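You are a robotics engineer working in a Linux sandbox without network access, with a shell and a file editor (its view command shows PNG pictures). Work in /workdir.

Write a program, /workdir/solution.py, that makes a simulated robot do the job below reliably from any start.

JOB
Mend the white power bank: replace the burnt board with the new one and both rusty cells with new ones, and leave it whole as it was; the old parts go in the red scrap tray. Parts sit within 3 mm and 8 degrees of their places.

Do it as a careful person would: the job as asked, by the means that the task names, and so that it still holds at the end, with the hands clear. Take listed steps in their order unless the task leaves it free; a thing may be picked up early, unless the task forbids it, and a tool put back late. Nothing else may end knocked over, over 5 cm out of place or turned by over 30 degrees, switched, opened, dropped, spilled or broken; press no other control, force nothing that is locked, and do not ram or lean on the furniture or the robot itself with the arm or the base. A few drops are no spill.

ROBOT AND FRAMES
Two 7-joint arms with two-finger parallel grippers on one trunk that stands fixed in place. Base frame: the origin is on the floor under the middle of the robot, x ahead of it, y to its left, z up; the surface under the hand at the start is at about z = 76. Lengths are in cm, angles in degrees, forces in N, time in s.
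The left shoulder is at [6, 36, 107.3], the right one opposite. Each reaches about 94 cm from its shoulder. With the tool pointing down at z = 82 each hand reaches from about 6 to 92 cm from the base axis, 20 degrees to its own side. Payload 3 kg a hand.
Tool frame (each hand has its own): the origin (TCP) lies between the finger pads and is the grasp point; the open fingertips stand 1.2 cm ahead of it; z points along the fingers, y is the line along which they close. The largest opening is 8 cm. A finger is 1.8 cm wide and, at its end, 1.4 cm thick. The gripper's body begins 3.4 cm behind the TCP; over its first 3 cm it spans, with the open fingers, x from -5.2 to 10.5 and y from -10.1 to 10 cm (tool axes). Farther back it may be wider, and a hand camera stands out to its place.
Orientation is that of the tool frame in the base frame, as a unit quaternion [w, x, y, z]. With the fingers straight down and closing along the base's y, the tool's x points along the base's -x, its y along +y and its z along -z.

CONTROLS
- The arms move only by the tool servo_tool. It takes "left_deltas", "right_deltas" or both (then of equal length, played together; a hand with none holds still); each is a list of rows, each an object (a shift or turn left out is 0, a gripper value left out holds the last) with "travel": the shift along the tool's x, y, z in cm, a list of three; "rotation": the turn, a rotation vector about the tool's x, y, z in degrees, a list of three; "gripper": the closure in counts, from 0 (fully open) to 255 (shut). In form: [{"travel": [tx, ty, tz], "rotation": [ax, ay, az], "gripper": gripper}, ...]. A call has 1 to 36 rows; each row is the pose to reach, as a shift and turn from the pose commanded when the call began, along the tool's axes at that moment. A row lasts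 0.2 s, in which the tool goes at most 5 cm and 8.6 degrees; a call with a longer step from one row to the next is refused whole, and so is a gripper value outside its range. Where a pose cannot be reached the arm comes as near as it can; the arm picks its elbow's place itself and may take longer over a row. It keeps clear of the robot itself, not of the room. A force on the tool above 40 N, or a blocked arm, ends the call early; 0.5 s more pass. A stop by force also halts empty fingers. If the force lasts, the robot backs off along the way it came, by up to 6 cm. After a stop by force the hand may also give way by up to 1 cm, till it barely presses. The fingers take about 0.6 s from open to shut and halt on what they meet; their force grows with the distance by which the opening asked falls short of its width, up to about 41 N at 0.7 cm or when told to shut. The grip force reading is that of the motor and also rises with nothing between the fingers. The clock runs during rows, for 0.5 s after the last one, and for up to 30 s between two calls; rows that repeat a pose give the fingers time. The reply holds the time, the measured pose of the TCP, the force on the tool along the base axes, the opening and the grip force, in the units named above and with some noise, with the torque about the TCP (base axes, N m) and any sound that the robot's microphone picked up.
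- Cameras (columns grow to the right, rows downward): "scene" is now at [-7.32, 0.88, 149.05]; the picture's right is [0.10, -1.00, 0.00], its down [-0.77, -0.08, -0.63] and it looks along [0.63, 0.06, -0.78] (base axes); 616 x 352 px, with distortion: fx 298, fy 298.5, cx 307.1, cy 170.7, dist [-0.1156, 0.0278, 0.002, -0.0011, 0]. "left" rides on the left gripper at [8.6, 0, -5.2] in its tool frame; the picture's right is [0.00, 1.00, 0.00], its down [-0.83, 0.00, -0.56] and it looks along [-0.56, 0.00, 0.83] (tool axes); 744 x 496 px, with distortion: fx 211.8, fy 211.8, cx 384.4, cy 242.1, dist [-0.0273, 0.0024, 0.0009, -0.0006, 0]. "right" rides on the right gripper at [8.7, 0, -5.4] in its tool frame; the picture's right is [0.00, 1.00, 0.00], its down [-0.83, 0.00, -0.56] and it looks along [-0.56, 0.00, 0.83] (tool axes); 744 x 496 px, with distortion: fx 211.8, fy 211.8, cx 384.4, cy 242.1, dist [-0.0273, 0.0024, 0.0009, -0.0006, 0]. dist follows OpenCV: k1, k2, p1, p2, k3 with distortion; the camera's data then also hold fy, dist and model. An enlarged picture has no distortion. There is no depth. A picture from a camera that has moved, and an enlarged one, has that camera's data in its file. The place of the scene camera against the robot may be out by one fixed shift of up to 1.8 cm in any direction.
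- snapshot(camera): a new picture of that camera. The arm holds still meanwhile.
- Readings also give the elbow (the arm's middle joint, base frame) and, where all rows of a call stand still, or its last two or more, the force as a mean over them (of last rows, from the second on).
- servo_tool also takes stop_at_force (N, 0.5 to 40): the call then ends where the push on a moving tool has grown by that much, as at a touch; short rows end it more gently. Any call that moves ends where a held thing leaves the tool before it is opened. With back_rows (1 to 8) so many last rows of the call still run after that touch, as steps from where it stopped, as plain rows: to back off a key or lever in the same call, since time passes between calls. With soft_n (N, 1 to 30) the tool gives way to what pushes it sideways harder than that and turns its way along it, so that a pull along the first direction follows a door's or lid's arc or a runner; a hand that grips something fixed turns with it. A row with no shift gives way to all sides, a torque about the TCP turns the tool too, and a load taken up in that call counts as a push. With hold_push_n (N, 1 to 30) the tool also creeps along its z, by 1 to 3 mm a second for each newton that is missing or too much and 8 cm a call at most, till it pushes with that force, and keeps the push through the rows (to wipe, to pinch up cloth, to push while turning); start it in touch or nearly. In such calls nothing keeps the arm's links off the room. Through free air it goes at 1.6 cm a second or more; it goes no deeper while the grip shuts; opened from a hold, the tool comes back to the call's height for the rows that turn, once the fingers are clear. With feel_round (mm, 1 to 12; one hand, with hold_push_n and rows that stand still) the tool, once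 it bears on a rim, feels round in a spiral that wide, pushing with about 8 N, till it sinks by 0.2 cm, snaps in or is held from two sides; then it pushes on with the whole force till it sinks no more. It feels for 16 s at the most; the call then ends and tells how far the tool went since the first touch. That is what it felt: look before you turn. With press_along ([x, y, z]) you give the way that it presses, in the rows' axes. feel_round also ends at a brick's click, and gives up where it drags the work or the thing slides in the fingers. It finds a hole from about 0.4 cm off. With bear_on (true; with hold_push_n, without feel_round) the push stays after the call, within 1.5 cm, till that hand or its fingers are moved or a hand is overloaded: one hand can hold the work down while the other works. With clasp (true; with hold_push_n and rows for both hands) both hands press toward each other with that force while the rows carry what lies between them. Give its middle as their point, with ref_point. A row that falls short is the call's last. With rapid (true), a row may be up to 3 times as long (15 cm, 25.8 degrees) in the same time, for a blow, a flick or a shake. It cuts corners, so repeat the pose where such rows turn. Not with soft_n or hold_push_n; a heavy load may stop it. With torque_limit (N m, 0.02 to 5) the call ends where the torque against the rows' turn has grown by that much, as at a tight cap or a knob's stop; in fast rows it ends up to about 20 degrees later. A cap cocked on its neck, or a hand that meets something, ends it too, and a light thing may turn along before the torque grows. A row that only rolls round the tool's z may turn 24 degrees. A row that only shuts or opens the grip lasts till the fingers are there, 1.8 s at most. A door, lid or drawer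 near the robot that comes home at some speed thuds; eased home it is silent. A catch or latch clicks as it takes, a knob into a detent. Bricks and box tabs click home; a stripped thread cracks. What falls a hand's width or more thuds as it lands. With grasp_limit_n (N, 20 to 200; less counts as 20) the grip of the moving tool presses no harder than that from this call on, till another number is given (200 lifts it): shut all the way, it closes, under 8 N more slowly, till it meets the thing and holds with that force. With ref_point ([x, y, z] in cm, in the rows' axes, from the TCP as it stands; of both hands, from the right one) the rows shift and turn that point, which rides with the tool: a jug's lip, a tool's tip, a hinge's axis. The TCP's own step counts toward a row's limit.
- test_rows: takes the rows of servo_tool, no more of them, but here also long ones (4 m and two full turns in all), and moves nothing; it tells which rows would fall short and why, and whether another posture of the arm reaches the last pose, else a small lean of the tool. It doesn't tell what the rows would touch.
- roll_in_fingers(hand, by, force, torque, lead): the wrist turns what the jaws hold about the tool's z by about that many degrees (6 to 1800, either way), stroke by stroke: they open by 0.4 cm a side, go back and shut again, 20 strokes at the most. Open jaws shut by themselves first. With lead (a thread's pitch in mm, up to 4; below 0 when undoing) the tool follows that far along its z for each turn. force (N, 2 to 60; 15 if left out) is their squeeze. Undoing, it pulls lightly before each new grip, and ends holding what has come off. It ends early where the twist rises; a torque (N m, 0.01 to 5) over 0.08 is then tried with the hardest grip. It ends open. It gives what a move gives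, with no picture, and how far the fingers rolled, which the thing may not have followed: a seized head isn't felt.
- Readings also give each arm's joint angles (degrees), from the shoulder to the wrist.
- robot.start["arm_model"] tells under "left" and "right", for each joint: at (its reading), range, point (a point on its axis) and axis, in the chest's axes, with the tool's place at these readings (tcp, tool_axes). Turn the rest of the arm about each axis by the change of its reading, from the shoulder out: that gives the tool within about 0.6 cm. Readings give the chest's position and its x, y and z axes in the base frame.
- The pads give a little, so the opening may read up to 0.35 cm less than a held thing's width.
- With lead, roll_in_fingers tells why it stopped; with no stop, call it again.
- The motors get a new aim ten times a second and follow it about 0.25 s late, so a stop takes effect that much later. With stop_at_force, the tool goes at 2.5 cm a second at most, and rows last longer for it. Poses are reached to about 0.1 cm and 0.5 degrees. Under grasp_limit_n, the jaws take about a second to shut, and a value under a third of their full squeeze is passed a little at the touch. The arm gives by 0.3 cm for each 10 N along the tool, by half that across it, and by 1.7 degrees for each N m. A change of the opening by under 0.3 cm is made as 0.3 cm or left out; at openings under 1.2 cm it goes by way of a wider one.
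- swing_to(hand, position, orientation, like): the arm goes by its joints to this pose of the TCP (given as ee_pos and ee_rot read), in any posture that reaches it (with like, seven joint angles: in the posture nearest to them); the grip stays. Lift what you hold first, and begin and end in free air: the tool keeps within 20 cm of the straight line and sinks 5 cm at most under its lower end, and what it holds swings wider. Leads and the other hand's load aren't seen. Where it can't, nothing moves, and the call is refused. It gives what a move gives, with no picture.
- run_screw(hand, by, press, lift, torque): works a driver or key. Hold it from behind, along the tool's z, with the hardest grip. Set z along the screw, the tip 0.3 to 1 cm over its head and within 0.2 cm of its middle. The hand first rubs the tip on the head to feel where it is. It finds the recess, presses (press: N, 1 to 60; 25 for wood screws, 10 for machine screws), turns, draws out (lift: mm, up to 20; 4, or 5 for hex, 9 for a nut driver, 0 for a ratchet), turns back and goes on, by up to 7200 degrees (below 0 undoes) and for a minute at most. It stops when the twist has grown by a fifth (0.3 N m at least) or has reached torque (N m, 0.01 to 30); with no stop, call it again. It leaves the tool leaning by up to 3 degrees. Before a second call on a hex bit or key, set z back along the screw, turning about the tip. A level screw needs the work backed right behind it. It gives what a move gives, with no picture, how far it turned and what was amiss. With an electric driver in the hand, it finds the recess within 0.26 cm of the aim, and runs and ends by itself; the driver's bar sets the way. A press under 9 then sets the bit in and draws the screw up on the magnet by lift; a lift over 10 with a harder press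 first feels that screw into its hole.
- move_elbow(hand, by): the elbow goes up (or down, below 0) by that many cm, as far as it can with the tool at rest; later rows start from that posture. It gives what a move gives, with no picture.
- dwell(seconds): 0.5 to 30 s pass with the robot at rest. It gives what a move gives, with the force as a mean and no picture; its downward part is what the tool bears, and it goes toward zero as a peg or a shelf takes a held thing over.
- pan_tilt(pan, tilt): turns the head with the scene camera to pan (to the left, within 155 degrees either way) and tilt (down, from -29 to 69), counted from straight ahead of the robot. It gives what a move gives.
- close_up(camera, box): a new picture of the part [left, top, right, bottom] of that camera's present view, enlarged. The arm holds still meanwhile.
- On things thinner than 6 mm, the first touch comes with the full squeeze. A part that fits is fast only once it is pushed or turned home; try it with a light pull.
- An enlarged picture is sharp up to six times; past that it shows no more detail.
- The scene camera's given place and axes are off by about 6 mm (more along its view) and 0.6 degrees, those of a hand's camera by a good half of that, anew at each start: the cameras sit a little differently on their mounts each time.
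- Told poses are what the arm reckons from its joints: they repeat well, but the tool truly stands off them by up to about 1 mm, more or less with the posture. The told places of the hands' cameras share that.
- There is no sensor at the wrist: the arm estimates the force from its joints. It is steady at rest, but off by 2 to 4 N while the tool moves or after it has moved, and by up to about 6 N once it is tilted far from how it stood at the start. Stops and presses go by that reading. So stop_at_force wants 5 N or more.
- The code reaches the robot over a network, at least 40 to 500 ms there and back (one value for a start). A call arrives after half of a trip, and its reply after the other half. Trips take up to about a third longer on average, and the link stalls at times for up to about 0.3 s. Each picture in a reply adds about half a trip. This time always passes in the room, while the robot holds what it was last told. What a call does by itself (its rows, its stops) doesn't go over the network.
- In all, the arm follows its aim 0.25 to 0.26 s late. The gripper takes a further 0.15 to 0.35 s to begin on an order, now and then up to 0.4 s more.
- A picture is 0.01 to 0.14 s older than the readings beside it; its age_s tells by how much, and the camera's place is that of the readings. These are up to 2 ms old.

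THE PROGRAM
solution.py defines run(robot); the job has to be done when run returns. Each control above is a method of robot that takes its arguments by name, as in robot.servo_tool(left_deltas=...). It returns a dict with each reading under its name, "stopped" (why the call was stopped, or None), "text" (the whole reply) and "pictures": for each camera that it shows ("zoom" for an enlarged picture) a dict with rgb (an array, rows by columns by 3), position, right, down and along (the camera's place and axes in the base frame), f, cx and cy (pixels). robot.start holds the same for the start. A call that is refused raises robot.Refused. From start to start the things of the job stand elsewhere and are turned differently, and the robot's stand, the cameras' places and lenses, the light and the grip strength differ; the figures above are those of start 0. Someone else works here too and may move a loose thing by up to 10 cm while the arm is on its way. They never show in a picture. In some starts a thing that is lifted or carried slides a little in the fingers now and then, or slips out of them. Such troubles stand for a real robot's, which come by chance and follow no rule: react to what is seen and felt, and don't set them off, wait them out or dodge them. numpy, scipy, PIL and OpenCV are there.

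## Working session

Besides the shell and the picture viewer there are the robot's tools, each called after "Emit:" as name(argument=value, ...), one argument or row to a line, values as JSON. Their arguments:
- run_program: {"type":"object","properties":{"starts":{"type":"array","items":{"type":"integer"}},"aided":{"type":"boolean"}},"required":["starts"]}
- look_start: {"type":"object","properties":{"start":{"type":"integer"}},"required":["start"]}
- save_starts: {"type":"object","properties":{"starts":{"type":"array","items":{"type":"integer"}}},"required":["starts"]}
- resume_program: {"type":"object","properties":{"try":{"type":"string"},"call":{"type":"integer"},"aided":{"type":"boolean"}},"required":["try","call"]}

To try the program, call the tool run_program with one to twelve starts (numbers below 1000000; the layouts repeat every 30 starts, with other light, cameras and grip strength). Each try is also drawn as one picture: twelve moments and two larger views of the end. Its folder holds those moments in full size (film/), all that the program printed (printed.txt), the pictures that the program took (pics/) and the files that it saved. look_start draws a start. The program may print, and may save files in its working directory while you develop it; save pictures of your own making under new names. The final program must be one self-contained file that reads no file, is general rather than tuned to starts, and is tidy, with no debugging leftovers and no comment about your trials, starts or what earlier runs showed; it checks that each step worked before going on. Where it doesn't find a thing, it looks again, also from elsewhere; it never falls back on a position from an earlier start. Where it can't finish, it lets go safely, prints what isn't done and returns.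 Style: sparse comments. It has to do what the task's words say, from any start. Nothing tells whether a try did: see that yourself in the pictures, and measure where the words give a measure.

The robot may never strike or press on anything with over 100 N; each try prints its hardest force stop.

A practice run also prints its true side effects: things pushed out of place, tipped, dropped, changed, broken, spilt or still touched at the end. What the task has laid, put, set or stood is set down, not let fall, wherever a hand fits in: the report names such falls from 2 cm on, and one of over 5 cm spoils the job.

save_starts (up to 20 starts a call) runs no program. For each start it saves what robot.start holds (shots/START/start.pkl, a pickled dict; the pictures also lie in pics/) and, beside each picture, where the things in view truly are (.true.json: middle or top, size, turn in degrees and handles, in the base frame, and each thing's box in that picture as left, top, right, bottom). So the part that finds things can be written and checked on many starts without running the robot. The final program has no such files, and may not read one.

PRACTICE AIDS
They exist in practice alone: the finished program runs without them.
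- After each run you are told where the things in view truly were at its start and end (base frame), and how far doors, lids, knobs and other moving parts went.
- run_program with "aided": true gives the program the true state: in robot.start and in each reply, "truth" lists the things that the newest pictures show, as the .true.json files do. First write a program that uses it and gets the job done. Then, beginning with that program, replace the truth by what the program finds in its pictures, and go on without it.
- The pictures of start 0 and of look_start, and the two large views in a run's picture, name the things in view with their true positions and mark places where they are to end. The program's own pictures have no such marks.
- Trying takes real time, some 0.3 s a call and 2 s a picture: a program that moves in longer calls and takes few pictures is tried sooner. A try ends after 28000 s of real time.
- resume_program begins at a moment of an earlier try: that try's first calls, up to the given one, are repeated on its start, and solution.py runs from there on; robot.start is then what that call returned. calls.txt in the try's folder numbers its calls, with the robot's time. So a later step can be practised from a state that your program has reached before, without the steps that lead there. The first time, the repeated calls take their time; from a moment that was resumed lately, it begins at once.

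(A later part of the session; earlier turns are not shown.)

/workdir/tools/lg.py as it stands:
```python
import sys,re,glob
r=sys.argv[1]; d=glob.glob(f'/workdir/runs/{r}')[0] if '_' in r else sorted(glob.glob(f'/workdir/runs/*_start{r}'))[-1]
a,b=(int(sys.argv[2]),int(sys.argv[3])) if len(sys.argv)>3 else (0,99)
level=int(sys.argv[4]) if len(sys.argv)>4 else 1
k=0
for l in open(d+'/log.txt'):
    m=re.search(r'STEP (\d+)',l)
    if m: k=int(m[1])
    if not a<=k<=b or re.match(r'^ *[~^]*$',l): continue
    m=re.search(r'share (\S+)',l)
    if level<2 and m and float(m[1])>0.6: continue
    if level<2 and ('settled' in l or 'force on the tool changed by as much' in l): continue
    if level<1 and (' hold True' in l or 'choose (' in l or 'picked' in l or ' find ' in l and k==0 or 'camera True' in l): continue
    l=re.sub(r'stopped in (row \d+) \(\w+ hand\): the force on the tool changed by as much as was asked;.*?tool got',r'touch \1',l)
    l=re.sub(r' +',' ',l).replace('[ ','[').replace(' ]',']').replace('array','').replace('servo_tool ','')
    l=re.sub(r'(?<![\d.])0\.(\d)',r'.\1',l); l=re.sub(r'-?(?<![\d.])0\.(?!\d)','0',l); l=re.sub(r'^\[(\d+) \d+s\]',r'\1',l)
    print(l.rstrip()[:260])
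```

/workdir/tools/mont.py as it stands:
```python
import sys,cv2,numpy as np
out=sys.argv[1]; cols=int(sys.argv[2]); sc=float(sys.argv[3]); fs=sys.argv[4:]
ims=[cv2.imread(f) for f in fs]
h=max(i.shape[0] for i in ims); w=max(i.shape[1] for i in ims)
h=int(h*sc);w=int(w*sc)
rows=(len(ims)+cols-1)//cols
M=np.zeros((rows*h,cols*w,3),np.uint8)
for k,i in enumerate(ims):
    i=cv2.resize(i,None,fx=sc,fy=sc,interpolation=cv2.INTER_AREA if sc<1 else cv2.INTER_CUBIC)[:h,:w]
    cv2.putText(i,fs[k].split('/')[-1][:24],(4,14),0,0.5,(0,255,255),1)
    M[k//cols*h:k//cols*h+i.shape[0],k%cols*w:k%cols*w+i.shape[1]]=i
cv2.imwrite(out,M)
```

Emit:
run_program(
  starts=[1020,1036,1037,1042,1043,1045,1047,1048],
)

```text
start 1020: the program ran to its end; ended at 662 s after 348 calls; force stops 0; side effects: none; picture: runs/028_start1020/film.png
truly, at the start (base frame, cm): green cell middle [43.5, 3.8, 79.2], turned 163.0 degrees; green cell middle [43.0, -9.4, 79.2], turned -148.0 degrees; new board middle [63.1, -18.4, 78.0], turned 95.0 degrees; white outer shell middle [55.0, 6.0, 83.5], turned -90.0 degrees; burnt board middle [55.0, 6.0, 86.4], turned -90.0 degrees; scrap top [55.0, 24.5, 76.4], turned -90.0 degrees; red scrap tray middle [55.0, 24.5, 77.2], turned -90.0 degrees; warming plate dial middle [73.0, 30.8, 79.1], turned to -90.0 degrees (shut -90.0, open 90.0); warming plate key middle [73.6, 25.2, 79.3], slid to -0.0 (shut 0.0, open 0.2); warming plate middle [80.3, 33.0, 79.7], turned -90.0 degrees; alcohol dish middle [74.0, -18.0, 84.4], slid to -0.0 (shut 0.0, open 0.7); new parts stand middle [59.9, -13.0, 76.7], turned -96.0 degrees; blue bench vice middle [55.9, 6.0, 78.0], turned -90.0 degrees; cell charger key middle [75.2, 9.7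, 78.6], slid to -0.0 (shut 0.0, open 0.2); ultraviolet lamp box key middle [73.7, 53.0, 77.9], slid to -0.0 (shut 0.0, open 0.2); alcohol dispenser middle [74.0, -18.0, 79.7], turned 90.0 degrees
truly, at the end (base frame, cm): green cell middle [55.0, 9.2, 82.0], turned 118.0 degrees; green cell middle [55.0, 5.0, 82.0], turned -156.0 degrees; orange cell spacer middle [55.0, 6.0, 85.6], turned -90.0 degrees; new board middle [55.0, 6.0, 86.4], turned -90.0 degrees; white outer shell middle [55.0, 6.0, 83.5], turned -90.0 degrees; burnt board middle [55.0, 26.8, 77.0], turned 1.0 degrees; rusty cell middle [55.9, 29.9, 77.3], turned -93.0 degrees; rusty cell middle [55.6, 20.2, 77.3], turned -105.0 degrees; scrap top [55.1, 24.9, 76.4], turned -89.0 degrees; red scrap tray middle [55.1, 24.9, 77.2], turned -89.0 degrees; ultraviolet lamp box key middle [73.7, 53.0, 77.9], slid to -0.0 (shut 0.0, open 0.2)
truly, parts that move: warming plate dial turns from -90 (shut) to 90 (open) degrees: -90 at the start, -90 to -90 on the way, -90 at the end; warming plate key slides from 0 (shut) to 2 (open) mm: -0 at the start, -0 to -0 on the way, -0 at the end; alcohol dish slides from 0 (shut) to 7 (open) mm: -0 at the start, -0 to -0 on the way, -0 at the end; cell charger key slides from 0 (shut) to 2 (open) mm: -0 at the start, -0 to -0 on the way, -0 at the end; ultraviolet lamp box key slides from 0 (shut) to 2 (open) mm: -0 at the start, -0 to -0 on the way, -0 at the end; screen cleaner spray trigger turns from 0 (shut) to 20 (open) degrees: -0 at the start, -0 to -0 on the way, -0 at the end; ultraviolet box lid turns from 0 (shut) to 100 (open) degrees: -0 at the start, -0 to -0 on the way, -0 at the end
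The power bank is mended and the old parts are in the scrap tray.

start 1036: the program ran to its end; ended at 566 s after 351 calls; force stops 0; side effects: none; picture: runs/028_start1036/film.png
truly, at the start (base frame, cm): green cell middle [73.8, 9.0, 79.2], turned 163.0 degrees; green cell middle [48.1, 3.4, 79.2], turned -87.0 degrees; new board middle [58.3, -10.3, 77.4], turned -17.0 degrees; white outer shell middle [60.0, 6.0, 83.5], turned -90.0 degrees; burnt board middle [60.0, 6.0, 86.4], turned -90.0 degrees; scrap top [60.0, 24.5, 76.4], turned -90.0 degrees; alcohol dish middle [79.0, -18.0, 84.4], slid to -0.0 (shut 0.0, open 0.7); new parts stand middle [61.6, -15.3, 76.7], turned -113.0 degrees; alcohol dispenser middle [79.0, -18.0, 79.7], turned 90.0 degrees; glue tin lid middle [79.0, -8.0, 77.7], turned 90.0 degrees; red scrap tray middle [60.0, 24.5, 77.2], turned -90.0 degrees; tin of ultraviolet glue middle [79.0, -8.0, 77.0], turned 90.0 degrees; tool pot middle [79.5, 1.2, 80.9], turned 90.0 degrees; warming plate dial middle [78.0, 30.8, 79.1], turned to -90.0 degrees (shut -90.0, open 90.0); blue bench vice middle [60.9, 6.0, 78.0], turned -90.0 degrees; screen cleaner spray trigger middle [93.6, 2.5, 94.0], turned to -0.0 degrees (shut 0.0, open 20.0)
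truly, at the end (base frame, cm): green cell middle [60.0, 5.0, 82.0], turned 94.0 degrees; green cell middle [60.0, 9.2, 82.0], turned -130.0 degrees; orange cell spacer middle [60.0, 6.0, 85.6], turned -90.0 degrees; new board middle [60.0, 6.0, 86.4], turned -90.0 degrees; white outer shell middle [60.0, 6.0, 83.5], turned -90.0 degrees; burnt board middle [60.0, 22.4, 77.0], turned 0.0 degrees; rusty cell middle [61.7, 28.3, 77.3], turned -105.0 degrees; rusty cell middle [58.9, 19.6, 77.3], turned 90.0 degrees; scrap top [60.0, 24.5, 76.4], turned -90.0 degrees; red scrap tray middle [60.0, 24.5, 77.2], turned -90.0 degrees
truly, parts that move: alcohol dish slides from 0 (shut) to 7 (open) mm: -0 at the start, -0 to -0 on the way, -0 at the end; warming plate dial turns from -90 (shut) to 90 (open) degrees: -90 at the start, -90 to -90 on the way, -90 at the end; screen cleaner spray trigger turns from 0 (shut) to 20 (open) degrees: -0 at the start, -0 to -0 on the way, -0 at the end; cell charger key slides from 0 (shut) to 2 (open) mm: -0 at the start, -0 to -0 on the way, -0 at the end; warming plate key slides from 0 (shut) to 2 (open) mm: -0 at the start, -0 to -0 on the way, -0 at the end; ultraviolet lamp box key slides from 0 (shut) to 2 (open) mm: -0 at the start, -0 to -0 on the way, -0 at the end; ultraviolet box lid turns from 0 (shut) to 100 (open) degrees: -0 at the start, -0 to -0 on the way, -0 at the end
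The power bank is mended and the old parts are in the scrap tray.

start 1037: the program ran to its end; ended at 584 s after 315 calls; force stops 0; side effects: none; picture: runs/028_start1037/film.png
truly, at the start (base frame, cm): green cell middle [42.6, -24.7, 79.2], turned 70.0 degrees; green cell middle [43.9, -15.2, 79.2], turned -139.0 degrees; new board middle [49.5, -29.5, 77.3], turned -13.0 degrees; white outer shell middle [55.0, -9.0, 83.5], turned -90.0 degrees; burnt board middle [55.0, -9.0, 86.4], turned -90.0 degrees; scrap top [55.0, 9.5, 76.4], turned -90.0 degrees; red scrap tray middle [55.0, 9.5, 77.2], turned -90.0 degrees; warming plate dial middle [73.0, 15.8, 79.1], turned to -90.0 degrees (shut -90.0, open 90.0); warming plate key middle [73.6, 10.2, 79.3], slid to -0.0 (shut 0.0, open 0.2); new parts stand middle [56.1, -31.0, 76.7], turned -126.0 degrees; alcohol dish middle [74.0, -33.0, 84.4], slid to -0.0 (shut 0.0, open 0.7); warming plate middle [80.3, 18.0, 79.7], turned -90.0 degrees; blue bench vice middle [55.9, -9.0, 78.0], turned -90.0 degrees; ultraviolet lamp box key middle [73.7, 38.0, 77.9], slid to -0.0 (shut 0.0, open 0.2); alcohol dispenser middle [74.0, -33.0, 79.7], turned 90.0 degrees; glue tin lid middle [74.0, -23.0, 77.7], turned 90.0 degrees
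truly, at the end (base frame, cm): green cell middle [55.0, -5.8, 82.0], turned -122.0 degrees; orange cell spacer middle [55.0, -9.0, 85.6], turned -90.0 degrees; new board middle [55.1, -9.0, 86.4], turned -90.0 degrees; white outer shell middle [55.0, -9.0, 83.5], turned -90.0 degrees; burnt board middle [54.8, 6.9, 77.0], turned -179.0 degrees; rusty cell middle [55.5, 3.6, 77.3], turned -93.0 degrees; rusty cell middle [55.1, 13.6, 77.3], turned -105.0 degrees; scrap top [54.9, 9.0, 76.4], turned -89.0 degrees; new parts stand middle [56.1, -31.0, 76.7], turned -126.0 degrees; alcohol dish middle [74.0, -33.0, 84.4], slid to -0.0 (shut 0.0, open 0.7); ultraviolet lamp box key middle [73.7, 38.0, 77.9], slid to -0.0 (shut 0.0, open 0.2); alcohol dispenser middle [74.0, -33.0, 79.7], turned 90.0 degrees
truly, parts that move: warming plate dial turns from -90 (shut) to 90 (open) degrees: -90 at the start, -90 to -90 on the way, -90 at the end; warming plate key slides from 0 (shut) to 2 (open) mm: -0 at the start, -0 to -0 on the way, -0 at the end; alcohol dish slides from 0 (shut) to 7 (open) mm: -0 at the start, -0 to -0 on the way, -0 at the end; ultraviolet lamp box key slides from 0 (shut) to 2 (open) mm: -0 at the start, -0 to -0 on the way, -0 at the end; screen cleaner spray trigger turns from 0 (shut) to 20 (open) degrees: -0 at the start, -0 to -0 on the way, -0 at the end; cell charger key slides from 0 (shut) to 2 (open) mm: -0 at the start, -0 to -0 on the way, -0 at the end; ultraviolet box lid turns from 0 (shut) to 100 (open) degrees: -0 at the start, -0 to -0 on the way, -0 at the end
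The power bank is mended and the old parts are in the scrap tray.

start 1042: the program ran to its end; ended at 631 s after 333 calls; force stops 0; side effects: none; picture: runs/028_start1042/film.png
truly, at the start (base frame, cm): green cell middle [51.7, -9.9, 79.2], turned -46.0 degrees; green cell middle [70.8, -28.7, 79.2], turned -29.0 degrees; new board middle [49.2, -23.7, 76.6], turned 14.0 degrees; white outer shell middle [60.0, -4.0, 83.5], turned -90.0 degrees; burnt board middle [60.0, -4.0, 86.4], turned -90.0 degrees; scrap top [60.0, 14.5, 76.4], turned -90.0 degrees; red scrap tray middle [60.0, 14.5, 77.2], turned -90.0 degrees; new parts stand middle [59.6, -22.5, 76.7], turned -90.0 degrees; warming plate dial middle [78.0, 20.8, 79.1], turned to -90.0 degrees (shut -90.0, open 90.0); blue bench vice middle [60.9, -4.0, 78.0], turned -90.0 degrees; warming plate key middle [78.6, 15.2, 79.3], slid to -0.0 (shut 0.0, open 0.2); alcohol dish middle [79.0, -28.0, 84.4], slid to -0.0 (shut 0.0, open 0.7); warming plate middle [85.3, 23.0, 79.7], turned -90.0 degrees; alcohol dispenser middle [79.0, -28.0, 79.7], turned 90.0 degrees; glue tin lid middle [79.0, -18.0, 77.7], turned 90.0 degrees; tool pot middle [79.5, -8.8, 80.9], turned 90.0 degrees
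truly, at the end (base frame, cm): green cell middle [60.0, -5.1, 82.0], turned -26.0 degrees; green cell middle [60.0, -0.9, 82.0], turned -96.0 degrees; orange cell spacer middle [60.0, -4.1, 85.6], turned -90.0 degrees; new board middle [60.0, -4.1, 86.4], turned -90.0 degrees; white outer shell middle [60.0, -4.0, 83.5], turned -90.0 degrees; burnt board middle [59.9, 16.7, 77.0], turned 0.0 degrees; rusty cell middle [60.8, 10.1, 77.3], turned -105.0 degrees; rusty cell middle [59.5, 19.9, 77.3], turned -93.0 degrees; scrap top [60.0, 14.7, 76.4], turned -90.0 degrees; new parts stand middle [59.6, -22.5, 76.7], turned -90.0 degrees
truly, parts that move: warming plate dial turns from -90 (shut) to 90 (open) degrees: -90 at the start, -90 to -90 on the way, -90 at the end; warming plate key slides from 0 (shut) to 2 (open) mm: -0 at the start, -0 to -0 on the way, -0 at the end; alcohol dish slides from 0 (shut) to 7 (open) mm: -0 at the start, -0 to -0 on the way, -0 at the end; screen cleaner spray trigger turns from 0 (shut) to 20 (open) degrees: -0 at the start, -0 to -0 on the way, -0 at the end; cell charger key slides from 0 (shut) to 2 (open) mm: -0 at the start, -0 to -0 on the way, -0 at the end; ultraviolet lamp box key slides from 0 (shut) to 2 (open) mm: -0 at the start, -0 to -0 on the way, -0 at the end; ultraviolet box lid turns from 0 (shut) to 100 (open) degrees: -0 at the start, -0 to -0 on the way, -0 at the end
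The power bank is mended and the old parts are in the scrap tray.

start 1043: the program ran to its end; ended at 598 s after 344 calls; force stops 0; side effects: none; picture: runs/028_start1043/film.png
truly, at the start (base frame, cm): green cell middle [49.3, 3.7, 79.2], turned -11.0 degrees; green cell middle [47.6, -2.2, 79.2], turned -33.0 degrees; new board middle [60.8, -23.5, 78.0], turned -46.0 degrees; white outer shell middle [60.0, 1.0, 83.5], turned -90.0 degrees; burnt board middle [60.0, 1.0, 86.4], turned -90.0 degrees; scrap top [60.0, 19.5, 76.4], turned -90.0 degrees; new parts stand middle [59.2, -18.7, 76.7], turned -77.0 degrees; alcohol dish middle [79.0, -23.0, 84.4], slid to -0.0 (shut 0.0, open 0.7); red scrap tray middle [60.0, 19.5, 77.2], turned -90.0 degrees; alcohol dispenser middle [79.0, -23.0, 79.7], turned 90.0 degrees; blue bench vice middle [60.9, 1.0, 78.0], turned -90.0 degrees; glue tin lid middle [79.0, -13.0, 77.7], turned 90.0 degrees; warming plate dial middle [78.0, 25.8, 79.1], turned to -90.0 degrees (shut -90.0, open 90.0); tin of ultraviolet glue middle [79.0, -13.0, 77.0], turned 90.0 degrees; warming plate key middle [78.6, 20.2, 79.3], slid to -0.0 (shut 0.0, open 0.2); tool pot middle [79.5, -3.8, 80.9], turned 90.0 degrees
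truly, at the end (base frame, cm): green cell middle [60.0, 4.2, 82.0], turned -44.0 degrees; green cell middle [60.0, 0.0, 82.0], turned -10.0 degrees; orange cell spacer middle [60.0, 1.0, 85.6], turned -90.0 degrees; new board middle [60.0, 1.0, 86.4], turned -90.0 degrees; white outer shell middle [60.0, 1.0, 83.5], turned -90.0 degrees; burnt board middle [59.9, 21.8, 77.0], turned 0.0 degrees; rusty cell middle [59.4, 24.4, 77.3], turned 88.0 degrees; rusty cell middle [59.3, 15.2, 77.3], turned 105.0 degrees; scrap top [60.0, 19.7, 76.4], turned -90.0 degrees
truly, parts that move: alcohol dish slides from 0 (shut) to 7 (open) mm: -0 at the start, -0 to -0 on the way, -0 at the end; warming plate dial turns from -90 (shut) to 90 (open) degrees: -90 at the start, -90 to -90 on the way, -90 at the end; warming plate key slides from 0 (shut) to 2 (open) mm: -0 at the start, -0 to -0 on the way, -0 at the end; screen cleaner spray trigger turns from 0 (shut) to 20 (open) degrees: -0 at the start, -0 to -0 on the way, -0 at the end; cell charger key slides from 0 (shut) to 2 (open) mm: -0 at the start, -0 to -0 on the way, -0 at the end; ultraviolet lamp box key slides from 0 (shut) to 2 (open) mm: -0 at the start, -0 to -0 on the way, -0 at the end; ultraviolet box lid turns from 0 (shut) to 100 (open) degrees: -0 at the start, -0 to -0 on the way, -0 at the end
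The power bank is mended and the old parts are in the scrap tray.

start 1045: the program ran to its end; ended at 693 s after 344 calls; force stops 0; side effects: none; picture: runs/028_start1045/film.png
truly, at the start (base frame, cm): green cell middle [47.0, -16.6, 79.2], turned 52.0 degrees; green cell middle [67.5, 2.6, 79.2], turned -116.0 degrees; new board middle [42.5, -1.2, 76.6], turned 69.0 degrees; white outer shell middle [55.0, 11.0, 83.5], turned -90.0 degrees; scrap top [55.0, 29.5, 76.4], turned -90.0 degrees; red scrap tray middle [55.0, 29.5, 77.2], turned -90.0 degrees; new parts stand middle [54.6, -7.5, 76.7], turned -90.0 degrees; blue bench vice middle [55.9, 11.0, 78.0], turned -90.0 degrees; warming plate dial middle [73.0, 35.8, 79.1], turned to -90.0 degrees (shut -90.0, open 90.0); warming plate key middle [73.6, 30.2, 79.3], slid to -0.0 (shut 0.0, open 0.2); alcohol dish middle [74.0, -13.0, 84.4], slid to -0.0 (shut 0.0, open 0.7); warming plate middle [80.3, 38.0, 79.7], turned -90.0 degrees; ultraviolet lamp box key middle [73.7, 58.0, 77.9], slid to -0.0 (shut 0.0, open 0.2); alcohol dispenser middle [74.0, -13.0, 79.7], turned 90.0 degrees; glue tin lid middle [74.0, -3.0, 77.7], turned 90.0 degrees; tool pot middle [74.5, 6.2, 80.9], turned 90.0 degrees
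truly, at the end (base frame, cm): green cell middle [55.0, 10.0, 82.0], turned 33.0 degrees; green cell middle [55.0, 14.2, 82.0], turned 123.0 degrees; orange cell spacer middle [55.0, 11.0, 85.6], turned -90.0 degrees; new board middle [55.0, 11.1, 86.4], turned -91.0 degrees; white outer shell middle [55.0, 11.0, 83.5], turned -90.0 degrees; burnt board middle [55.0, 31.7, 77.0], turned 0.0 degrees; rusty cell middle [56.3, 34.4, 77.3], turned 89.0 degrees; rusty cell middle [55.9, 25.1, 77.3], turned -105.0 degrees; scrap top [55.0, 29.6, 76.4], turned -90.0 degrees; red scrap tray middle [55.0, 29.6, 77.2], turned -90.0 degrees; warming plate dial middle [73.0, 35.8, 79.1], turned to -90.0 degrees (shut -90.0, open 90.0)
truly, parts that move: warming plate dial turns from -90 (shut) to 90 (open) degrees: -90 at the start, -90 to -90 on the way, -90 at the end; warming plate key slides from 0 (shut) to 2 (open) mm: -0 at the start, -0 to -0 on the way, -0 at the end; alcohol dish slides from 0 (shut) to 7 (open) mm: -0 at the start, -0 to -0 on the way, -0 at the end; ultraviolet lamp box key slides from 0 (shut) to 2 (open) mm: -0 at the start, -0 to -0 on the way, -0 at the end; screen cleaner spray trigger turns from 0 (shut) to 20 (open) degrees: -0 at the start, -0 to -0 on the way, -0 at the end; cell charger key slides from 0 (shut) to 2 (open) mm: -0 at the start, -0 to -0 on the way, -0 at the end; ultraviolet box lid turns from 0 (shut) to 100 (open) degrees: -0 at the start, -0 to -0 on the way, -0 at the end
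The power bank is mended and the old parts are in the scrap tray.

start 1047: the program ran to its end; ended at 691 s after 408 calls; force stops 0; side effects: none; picture: runs/028_start1047/film.png
truly, at the start (base frame, cm): green cell middle [51.0, -16.7, 79.2], turned 108.0 degrees; green cell middle [68.7, -30.3, 79.2], turned -123.0 degrees; new board middle [52.9, -33.6, 77.0], turned -54.0 degrees; white outer shell middle [60.0, -9.0, 83.5], turned -90.0 degrees; burnt board middle [60.0, -9.0, 86.4], turned -90.0 degrees; scrap top [60.0, 9.5, 76.4], turned -90.0 degrees; alcohol dish middle [79.0, -33.0, 84.4], slid to -0.0 (shut 0.0, open 0.7); new parts stand middle [58.0, -31.1, 76.7], turned -91.0 degrees; alcohol dispenser middle [79.0, -33.0, 79.7], turned 90.0 degrees; red scrap tray middle [60.0, 9.5, 77.2], turned -90.0 degrees; glue tin lid middle [79.0, -23.0, 77.7], turned 90.0 degrees; blue bench vice middle [60.9, -9.0, 78.0], turned -90.0 degrees; tin of ultraviolet glue middle [79.0, -23.0, 77.0], turned 90.0 degrees; tool pot middle [79.5, -13.8, 80.9], turned 90.0 degrees; screen cleaner spray trigger middle [93.6, -12.5, 94.0], turned to -0.0 degrees (shut 0.0, open 20.0); glue brush middle [87.0, -27.1, 76.6], turned 96.0 degrees
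truly, at the end (base frame, cm): green cell middle [60.0, -10.1, 82.0], turned 122.0 degrees; green cell middle [60.0, -5.9, 82.0], turned -158.0 degrees; orange cell spacer middle [60.1, -9.0, 85.6], turned -90.0 degrees; new board middle [60.1, -9.0, 86.4], turned -90.0 degrees; white outer shell middle [60.0, -9.0, 83.5], turned -90.0 degrees; burnt board middle [60.1, 7.2, 77.0], turned 2.0 degrees; rusty cell middle [58.8, 14.6, 77.3], turned -93.0 degrees; rusty cell middle [60.4, 4.3, 77.3], turned 86.0 degrees; scrap top [60.0, 9.3, 76.4], turned -89.0 degrees; new parts stand middle [59.8, -30.0, 76.7], turned -96.0 degrees
truly, parts that move: alcohol dish slides from 0 (shut) to 7 (open) mm: -0 at the start, -0 to -0 on the way, -0 at the end; screen cleaner spray trigger turns from 0 (shut) to 20 (open) degrees: -0 at the start, -0 to -0 on the way, -0 at the end; cell charger key slides from 0 (shut) to 2 (open) mm: -0 at the start, -0 to -0 on the way, -0 at the end; warming plate key slides from 0 (shut) to 2 (open) mm: -0 at the start, -0 to -0 on the way, -0 at the end; warming plate dial turns from -90 (shut) to 90 (open) degrees: -90 at the start, -90 to -90 on the way, -90 at the end; ultraviolet lamp box key slides from 0 (shut) to 2 (open) mm: -0 at the start, -0 to -0 on the way, -0 at the end; ultraviolet box lid turns from 0 (shut) to 100 (open) degrees: -0 at the start, -0 to -0 on the way, -0 at the end
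The power bank is mended and the old parts are in the scrap tray.

start 1048: the program ran to its end; ended at 526 s after 330 calls; force stops 0; side effects: none; picture: runs/028_start1048/film.png
truly, at the start (base frame, cm): green cell middle [39.5, -13.7, 79.2], turned 26.0 degrees; green cell middle [36.9, -9.5, 79.2], turned 92.0 degrees; new board middle [61.8, -25.4, 76.6], turned -104.0 degrees; white outer shell middle [50.0, -9.0, 83.5], turned -90.0 degrees; burnt board middle [50.0, -9.0, 86.4], turned -90.0 degrees; scrap top [50.0, 9.5, 76.4], turned -90.0 degrees; new parts stand middle [49.6, -27.5, 76.7], turned -90.0 degrees; warming plate key middle [68.6, 10.2, 79.3], slid to -0.0 (shut 0.0, open 0.2); warming plate dial middle [68.0, 15.8, 79.1], turned to -90.0 degrees (shut -90.0, open 90.0); alcohol dish middle [69.0, -33.0, 84.4], slid to -0.0 (shut 0.0, open 0.7); warming plate middle [75.3, 18.0, 79.7], turned -90.0 degrees; red scrap tray middle [50.0, 9.5, 77.2], turned -90.0 degrees; alcohol dispenser middle [69.0, -33.0, 79.7], turned 90.0 degrees; cell charger key middle [70.2, -5.3, 78.6], slid to -0.0 (shut 0.0, open 0.2); blue bench vice middle [50.9, -9.0, 78.0], turned -90.0 degrees; glue tin lid middle [69.0, -23.0, 77.7], turned 90.0 degrees
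truly, at the end (base frame, cm): green cell middle [50.0, -10.0, 82.0], turned 52.0 degrees; orange cell spacer middle [50.1, -9.0, 85.6], turned -90.0 degrees; new board middle [50.1, -8.9, 86.4], turned -90.0 degrees; white outer shell middle [50.0, -9.0, 83.5], turned -90.0 degrees; burnt board middle [50.1, 11.9, 77.0], turned 180.0 degrees; rusty cell middle [49.3, 4.7, 77.3], turned 90.0 degrees; rusty cell middle [48.8, 14.5, 77.3], turned 93.0 degrees; scrap top [50.0, 9.8, 76.4], turned -90.0 degrees; new parts stand middle [49.6, -27.5, 76.7], turned -90.0 degrees; alcohol dish middle [69.0, -33.0, 84.4], slid to -0.0 (shut 0.0, open 0.7); ultraviolet lamp box key middle [68.7, 38.0, 77.9], slid to -0.0 (shut 0.0, open 0.2); alcohol dispenser middle [69.0, -33.0, 79.7], turned 90.0 degrees; ultraviolet box lid middle [75.1, 45.0, 82.1], turned to -0.0 degrees (shut 0.0, open 100.0); blue back cover middle [71.5, -55.1, 76.1], turned -2.0 degrees; ultraviolet lamp box middle [75.3, 45.0, 78.8], turned -90.0 degrees
truly, parts that move: warming plate key slides from 0 (shut) to 2 (open) mm: -0 at the start, -0 to -0 on the way, -0 at the end; warming plate dial turns from -90 (shut) to 90 (open) degrees: -90 at the start, -90 to -90 on the way, -90 at the end; alcohol dish slides from 0 (shut) to 7 (open) mm: -0 at the start, -0 to -0 on the way, -0 at the end; cell charger key slides from 0 (shut) to 2 (open) mm: -0 at the start, -0 to -0 on the way, -0 at the end; ultraviolet lamp box key slides from 0 (shut) to 2 (open) mm: -0 at the start, -0 to -0 on the way, -0 at the end; ultraviolet box lid turns from 0 (shut) to 100 (open) degrees: -0 at the start, -0 to -0 on the way, -0 at the end; screen cleaner spray trigger turns from 0 (shut) to 20 (open) degrees: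 -0 at the start, -0 to -0 on the way, -0 at the end
The power bank is mended and the old parts are in the scrap tray.
```

```bash
cd /workdir; python tools/sm.py 028 | grep -v " fit[0-9]" | cut -c1-220
```

```text
== 028_start1020 last step 14 [348 662s] END snap
  s11 @252 traces agree -0.43
  s11 @254 plan new board right (([-0. , -1.6, 0. , -90. ]), 4.65, 0) [63.16 -18.45 78.93 0.06 0.44 5.22]
  s11 @278 plan new board right (([-0. , -1.6, 0. , 0. ]), 0.24, 0.0) [44.94 -7.93 77.56 0.39 0.24 59.95]
== 028_start1036 last step 14 [351 566s] END snap
  s11 @257 traces agree -0.47
  s11 @260 plan new board right (([-0. , -1.6, 0. , -90. ]), 4.65, 0) [58.34 -9.93 78.27 -23.43 2.12 71.85]
  s11 @283 plan new board right (([-0. , -1.6, -0. , -180. ]), 0.24, 0.0) [50. -24.05 77.54 0.25 -0.51 120.52]
== 028_start1037 last step 14 [315 584s] END snap
  s11 @244 traces agree -0.22
== 028_start1042 last step 14 [333 631s] END snap
  s10 @240 lower short 0.33 [0.02 0.03 -0.33 0.01 -0.14 0.24]
  s10 @242 servo_tool {'hold_push_n': 10, 'feel_round': 3} STOP: None [] [60.18, -3.87, 86.67] F [-0.7, -0.2, 7.9] w 2.24
  s11 @264 traces agree 0.47
  s11 @265 test_rows: right hand would fall short: row 4, 5 (row 4: joint 2, 7 at its end (1 is at the shoulder); short by 0.2 cm and 12.0 degrees; another posture of the arm reaches the last pose
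== 028_start1043 last step 14 [344 598s] END snap
  s11 @249 traces agree 0.48
  s11 @251 plan new board right (([1.7, -1.6, 0. , 0. ]), 0.5, 0) [61.92 -24.83 78.93 1.45 -1.2 133.82]
  s11 @273 plan new board right (([-0. , -1.6, 0. , 0. ]), 0.24, 0.0) [48.08 -10.84 77.6 -0.05 0.01 89.72]
== 028_start1045 last step 14 [344 692s] END snap
  s11 @239 traces agree 0.51
  s11 @241 plan new board right (([-0. , -1.6, -0. , -180. ]), 0.24, 0.0) [42.5 -1.25 77.63 -0.73 -1.17 68.8 ]
  s11 @262 test_rows: right hand would fall short: row 4, 5 (row 4: joint 2, 7 at its end (1 is at the shoulder); short by 0.3 cm and 61.0 degrees; another posture of the arm reaches the last pose
  s11 @266 plan new board left (([-0. , -1.6, -0. , -180. ]), 0.24, 0.0) [47.12 -20.88 77.6 -1.1 0.81 -30.26]
== 028_start1047 last step 14 [408 691s] END snap
  s11 @249 traces agree 0.47
  s11 @257 servo_tool {'stop_at_force': 7} STOP: touch row 2 [] [52.81, -33.67, 78.19] F [-1.1, 0.5, -0.5] w 1.61
  s11 @258 servo_tool {'stop_at_force': 7} STOP: touch row 4 [] [52.8, -33.67, 78.18] F [-1.5, 0.5, -0.1] w 1.61
  s11 @259 LOST new board in pick line 1274
  s11 @259 RECOVER new board loose
  s11 @286 find BOARD 1.10 (([52.73, -33.62, 76.86]), 'h125 l8')
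  s11 @291 traces agree 0.43
  s11 @293 plan new board right (([-0. , -1.6, -0. , -180. ]), 0.24, 0.0) [52.79 -33.7 77.9 0.75 -7.52 126.04]
  s11 @300 servo_tool {'stop_at_force': 7} STOP: touch row 2 [] [52.84, -33.65, 78.2] F [-0.2, 0.1, 0.4] w 1.66
  s11 @309 LOST new board in pick line 1281
  s11 @309 RECOVER new board loose
  s11 @335 find BOARD 1.14 (([52.73, -33.69, 76.74]), 'h124 l7')
  s11 @340 traces agree 0.45
  s11 @342 plan new board right (([-0. , -1.6, -0. , -180. ]), 0.24, 0.0) [52.9 -33.71 77.84 -0.32 -4.62 125.7 ]
== 028_start1048 last step 14 [330 526s] END snap
  s11 @238 traces agree 0.42
  s11 @240 plan new board right (([1.7, -1.6, -0. , -180. ]), 0.5, 0) [62.23 -23.75 77.6 -0.05 -0.05 76.38]
  s11 @268 plan new board right (([-0. , -1.6, -0. , -180. ]), 0.24, 0.0) [35.99 -9.04 77.59 0.05 0.39 89.83]
```

View /workdir/runs/028_start1047/film.png

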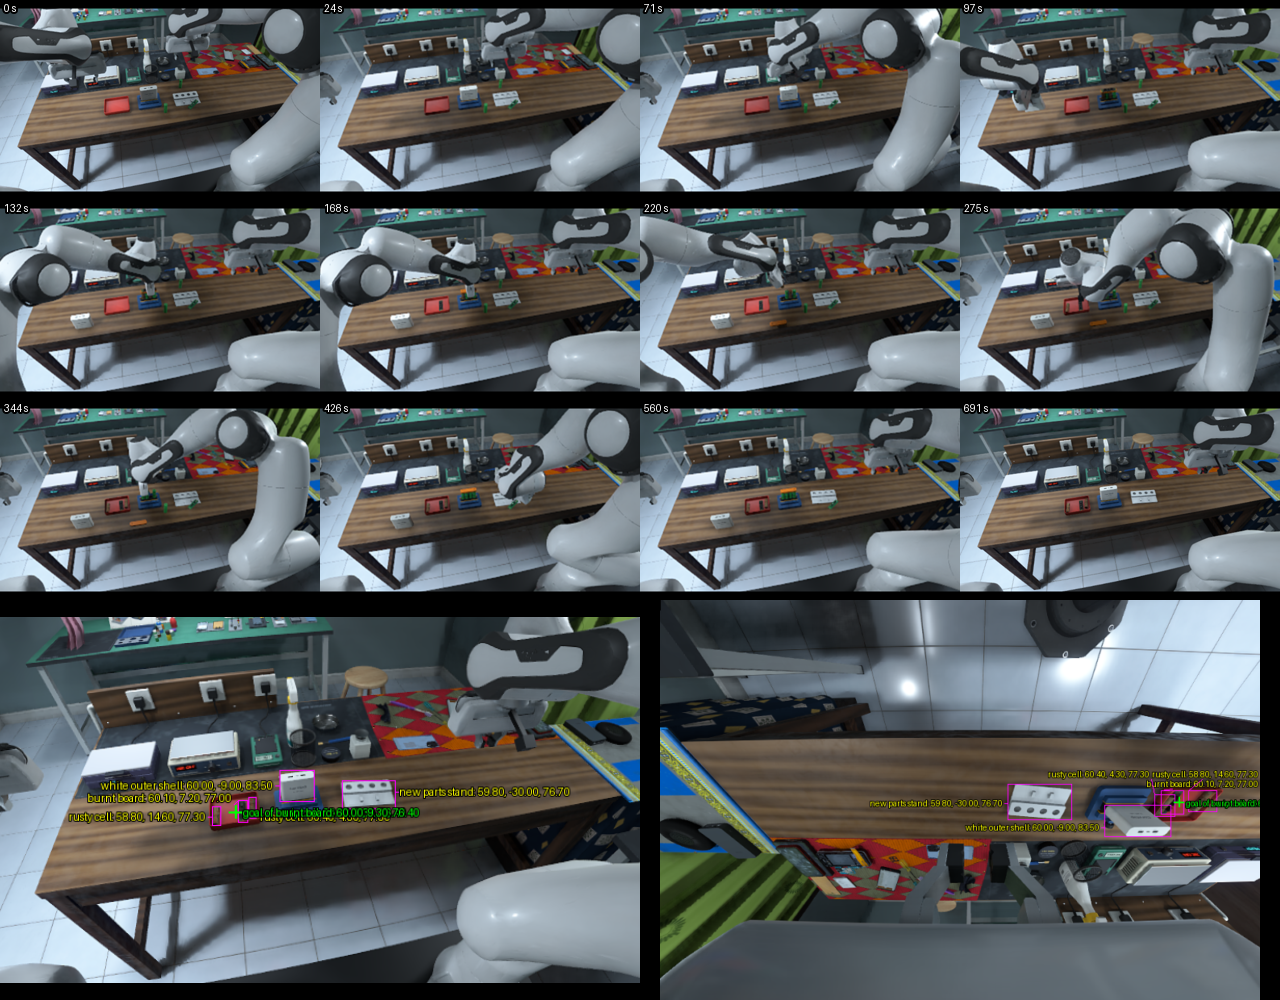

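```bash
cd /workdir && python tools/lg.py 028_start1047 245 375 2 | cut -c1-200
```

```text
(no output)
```

```bash
cd /workdir && cat tools/lg.py; awk -F'[][ ]' '$2>=245 && $2<=370' runs/028_start1047/log.txt | cut -c1-200
```

```text
import sys,re,glob
r=sys.argv[1]; d=glob.glob(f'/workdir/runs/{r}')[0] if '_' in r else sorted(glob.glob(f'/workdir/runs/*_start{r}'))[-1]
a,b=(int(sys.argv[2]),int(sys.argv[3])) if len(sys.argv)>3 else (0,99)
level=int(sys.argv[4]) if len(sys.argv)>4 else 1
k=0
for l in open(d+'/log.txt'):
    m=re.search(r'STEP (\d+)',l)
    if m: k=int(m[1])
    if not a<=k<=b or re.match(r'^ *[~^]*$',l): continue
    m=re.search(r'share (\S+)',l)
    if level<2 and m and float(m[1])>0.6: continue
    if level<2 and ('settled' in l or 'force on the tool changed by as much' in l): continue
    if level<1 and (' hold True' in l or 'choose (' in l or 'picked' in l or ' find ' in l and k==0 or 'camera True' in l): continue
    l=re.sub(r'stopped in (row \d+) \(\w+ hand\): the force on the tool changed by as much as was asked;.*?tool got',r'touch \1',l)
    l=re.sub(r' +',' ',l).replace('[ ','[').replace(' ]',']').replace('array','').replace('servo_tool ','')
    l=re.sub(r'(?<![\d.])0\.(\d)',r'.\1',l); l=re.sub(r'-?(?<![\d.])0\.(?!\d)','0',l); l=re.sub(r'^\[(\d+) \d+s\]',r'\1',l)
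    print(l.rstrip()[:260])
[245 422s]     fit074 BANK v1 sp0.10 share 0.88 d [ 0.01 -0.    0.02 -0.01 -0.01  0.02] at [60.01 -9.06 75.97] h-90.0 l0.1
[245 422s]     fit075 SPACER v1 sp0.10 share 0.89 d [-0.01  0.05 -0.    0.15  0.31 -0.13] at [60.06 -9.02 84.87] h-90.2 l0.2
[245 422s]   seated True True [-0.02  0.05 -0.    0.15  0.31 -0.13]
[245 422s] STEP 11 fitting the new board  (real 811s)
[247 426s]     fit076 BOARD v1 sp0.40 share 0.88 d [ 0.19  0.18 -0.05 -4.62 -0.81  0.9 ] at [ 53.   -33.65  76.32] h-54.2 l5.2
[249 428s]     fit077 BOARD v2 sp0.40 share 0.81 d [-0.01 -0.01  0.01  1.68 -0.14 -0.01] at [ 53.   -33.64  76.33] h-54.2 l6.5
[249 428s]   traces agree 0.47
[251 428s]   plan new board right (array([  -0. ,   -1.6,   -0. , -180. ]), 0.24, 0.0) [ 52.82 -33.64  77.92  -0.12  -6.5  125.97]
[254 432s]     fit078 BOARD v1 sp0.40 share 0.84 d [-0.03 -0.02 -0.01  1.49  0.05  0.02] at [ 52.98 -33.63  76.33] h-54.2 l7.7
[256 434s]     fit079 BOARD v2 sp0.40 share 0.82 d [ 0.02  0.03 -0.01 -0.02  0.03 -0.  ] at [ 53.01 -33.62  76.32] h-54.2 l7.7
[257 437s]     servo_tool {'stop_at_force': 7} STOP: stopped in row 2 (right hand): the force on the tool changed by as much as was asked; the commanded pose now lies on the row's line, as far along a
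[258 439s]     servo_tool {'stop_at_force': 7} STOP: stopped in row 4 (right hand): the force on the tool changed by as much as was asked; the commanded pose now lies on the row's line, as far along a
[259 441s]   LOST new board in pick line 1274
[259 441s]   RECOVER new board loose
[286 475s]   overviews 2
[286 475s]     likeness SHELL [0.94]
[286 475s]     likeness TRAY [1.21]
[286 475s]     find BOARD 1.10 (array([ 52.73, -33.62,  76.86]), 'h125 l8')
[289 489s]     fit080 BOARD v1 sp0.40 share 0.86 d [ 0.13  0.14  0.03 -1.34 -1.77  1.35] at [ 52.99 -33.65  76.34] h-54.2 l7.8
[291 491s]     fit081 BOARD v2 sp0.40 share 0.83 d [ 0.03 -0.01 -0.03 -0.22  0.03  0.01] at [ 53.   -33.68  76.31] h-54.2 l7.6
[291 491s]   traces agree 0.43
[293 491s]   plan new board right (array([  -0. ,   -1.6,   -0. , -180. ]), 0.24, 0.0) [ 52.79 -33.7   77.9    0.75  -7.52 126.04]
[296 495s]     fit082 BOARD v1 sp0.40 share 0.84 d [-0.04  0.06  0.02 -3.06  0.02 -0.02] at [ 53.   -33.63  76.33] h-54.2 l5.1
[298 497s]     fit083 BOARD v2 sp0.40 share 0.81 d [ 0.02 -0.03  0.    3.09 -0.03  0.02] at [ 53.01 -33.65  76.34] h-54.2 l7.6
[300 502s]     servo_tool {'stop_at_force': 7} STOP: stopped in row 2 (right hand): the force on the tool changed by as much as was asked; the commanded pose now lies on the row's line, as far along a
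[306 513s]   settled [ 0.02 -0.09 -0.22  0.15  0.21 -0.22]
[309 518s]   LOST new board in pick line 1281
[309 518s]   RECOVER new board loose
[335 552s]   overviews 3
[335 552s]     likeness SHELL [0.94]
[335 552s]     likeness TRAY [1.21]
[335 552s]     find BOARD 1.14 (array([ 52.73, -33.69,  76.74]), 'h124 l7')
[338 565s]     fit084 BOARD v1 sp0.40 share 0.83 d [ 0.14  0.19  0.07 -2.77 -2.45  2.15] at [ 53.01 -33.71  76.25] h-54.5 l4.9
[340 567s]     fit085 BOARD v2 sp0.40 share 0.84 d [ 0.02  0.01 -0.01 -0.33  0.01  0.06] at [ 53.03 -33.72  76.24] h-54.4 l4.6
[340 567s]   traces agree 0.45
[342 567s]   plan new board right (array([  -0. ,   -1.6,   -0. , -180. ]), 0.24, 0.0) [ 52.9  -33.71  77.84  -0.32  -4.62 125.7 ]
[345 572s]     fit086 BOARD v1 sp0.40 share 0.82 d [ 0.    0.02 -0.03 -2.04  0.05  0.03] at [ 53.03 -33.72  76.21] h-54.4 l3.3
[347 574s]     fit087 BOARD v2 sp0.40 share 0.77 d [-0.01 -0.    0.01  0.17  0.02 -0.04] at [ 53.02 -33.71  76.22] h-54.4 l3.3
[350 580s]   picked new board w 0.23 hold [ 0.01  0.    0.03 -0.    0.24  0.  ]
[351 580s]   choose (array([60.01, -9.03, 87.38,  0.12,  0.02, 89.96]), 'lean 0')
[354 585s]     fit088 BANK v1 sp0.10 share 0.88 d [-0.03  0.03 -0.   -0.   -0.01 -0.03] at [60.03 -9.02 75.97] h-90.1 l0.1
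[354 585s]     fit089 BOARD v1 sp0.05 share 0.73 d [-0.02 -0.02  0.01 -0.01  0.1   0.06] at [60.04 -9.01 89.72] h-89.8 l0.5
[354 585s]     fit090 BOARD v1 sp0.40 share 0.73 d [-0.03 -0.02  0.02 -0.01  0.18  0.08] at [60.04 -9.   89.71] h-89.8 l0.5
[354 585s]   hold True [-0.02 -0.02  0.04 -0.01  0.33  0.06] w 0.23
[354 585s]     fit091 SPACER v1 sp0.06 share 0.94 d [ 0.    0.   -0.   -0.   -0.01  0.  ] at [60.09 -8.99 84.87] h-90.2 l0.2
[357 589s]     fit092 BANK v1 sp0.10 share 0.86 d [ 0.03 -0.01 -0.03  0.01 -0.01  0.01] at [60.02 -9.05 75.94] h-90.1 l0.1
[357 589s]     fit093 BOARD v1 sp0.05 share 0.70 d [-0.   -0.01  0.01  0.02  0.06  0.05] at [60.03 -9.05 87.43] h-90.2 l0.4
[357 589s]     fit094 BOARD v1 sp0.40 share 0.69 d [-0.   -0.01  0.01  0.02  0.26  0.05] at [60.03 -9.05 87.42] h-90.2 l0.4
[357 589s]   hold True [-0.02 -0.01  0.04  0.02  0.4   0.05] w 0.23
[357 589s]     fit095 SPACER v1 sp0.06 share 0.93 d [-0.    0.    0.   -0.   -0.05 -0.01] at [60.08 -9.02 84.84] h-90.2 l0.2
[360 593s]     fit096 BANK v1 sp0.10 share 0.86 d [-0.   -0.01  0.01  0.   -0.01  0.  ] at [60.01 -9.05 75.95] h-90.1 l0.1
[360 593s]     fit097 BOARD v1 sp0.05 share 0.70 d [ 0.   -0.01 -0.    0.01  0.05  0.03] at [60.02 -9.06 87.01] h-90.2 l0.4
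[360 593s]     fit098 BOARD v1 sp0.40 share 0.67 d [ 0.01 -0.01  0.01  0.02  0.48  0.02] at [60.02 -9.08 87.  ] h-90.2 l0.6
[360 593s]   hold True [-0.01 -0.01  0.04  0.01  0.45  0.03] w 0.23
[360 593s]     fit099 SPACER v1 sp0.06 share 0.82 d [ 0.01  0.   -0.   -0.01  0.01 -0.03] at [60.07 -9.02 84.85] h-90.2 l0.2
[361 596s]   settled [ 0.    0.01  0.02  0.1  -0.02 -0.02]
[363 601s]     servo_tool {'stop_at_force': 6} STOP: stopped in row 15 (right hand): the force on the tool changed by as much as was asked; the commanded pose now lies on the row's line, as far along 
[363 601s]   lower short -0.01 [-0.01 -0.04  0.01  0.1  -0.02 -0.02]
[366 605s]     fit100 BANK v1 sp0.10 share 0.88 d [ 0.01 -0.01  0.01 -0.01 -0.01 -0.  ] at [59.99 -9.07 75.97] h-90.1 l0.2
[366 605s]     fit101 BOARD v1 sp0.10 share 0.85 d [ 0.    0.11  0.03  0.08  0.01 -0.11] at [60.11 -9.04 85.78] h-90.2 l0.1
[366 605s]   seated True True [ 0.    0.11  0.03  0.08  0.01 -0.11]
[366 605s] STEP 12 putting the shell back  (real 1118s)
[369 609s]   plan shell left (array([-0. , -6.1,  0. ,  0. ]), 2.85, 0.0) [ 50.05  27.12  82.06  -0.04   0.13 -89.96]
```

```bash
cd /workdir/runs/028_start1047 && python ../../tools/mont.py /workdir/pics/m.png 2 0.9 fit078.jpg fit079.jpg fit083.jpg fit087.jpg
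```

```text
(no output)
```

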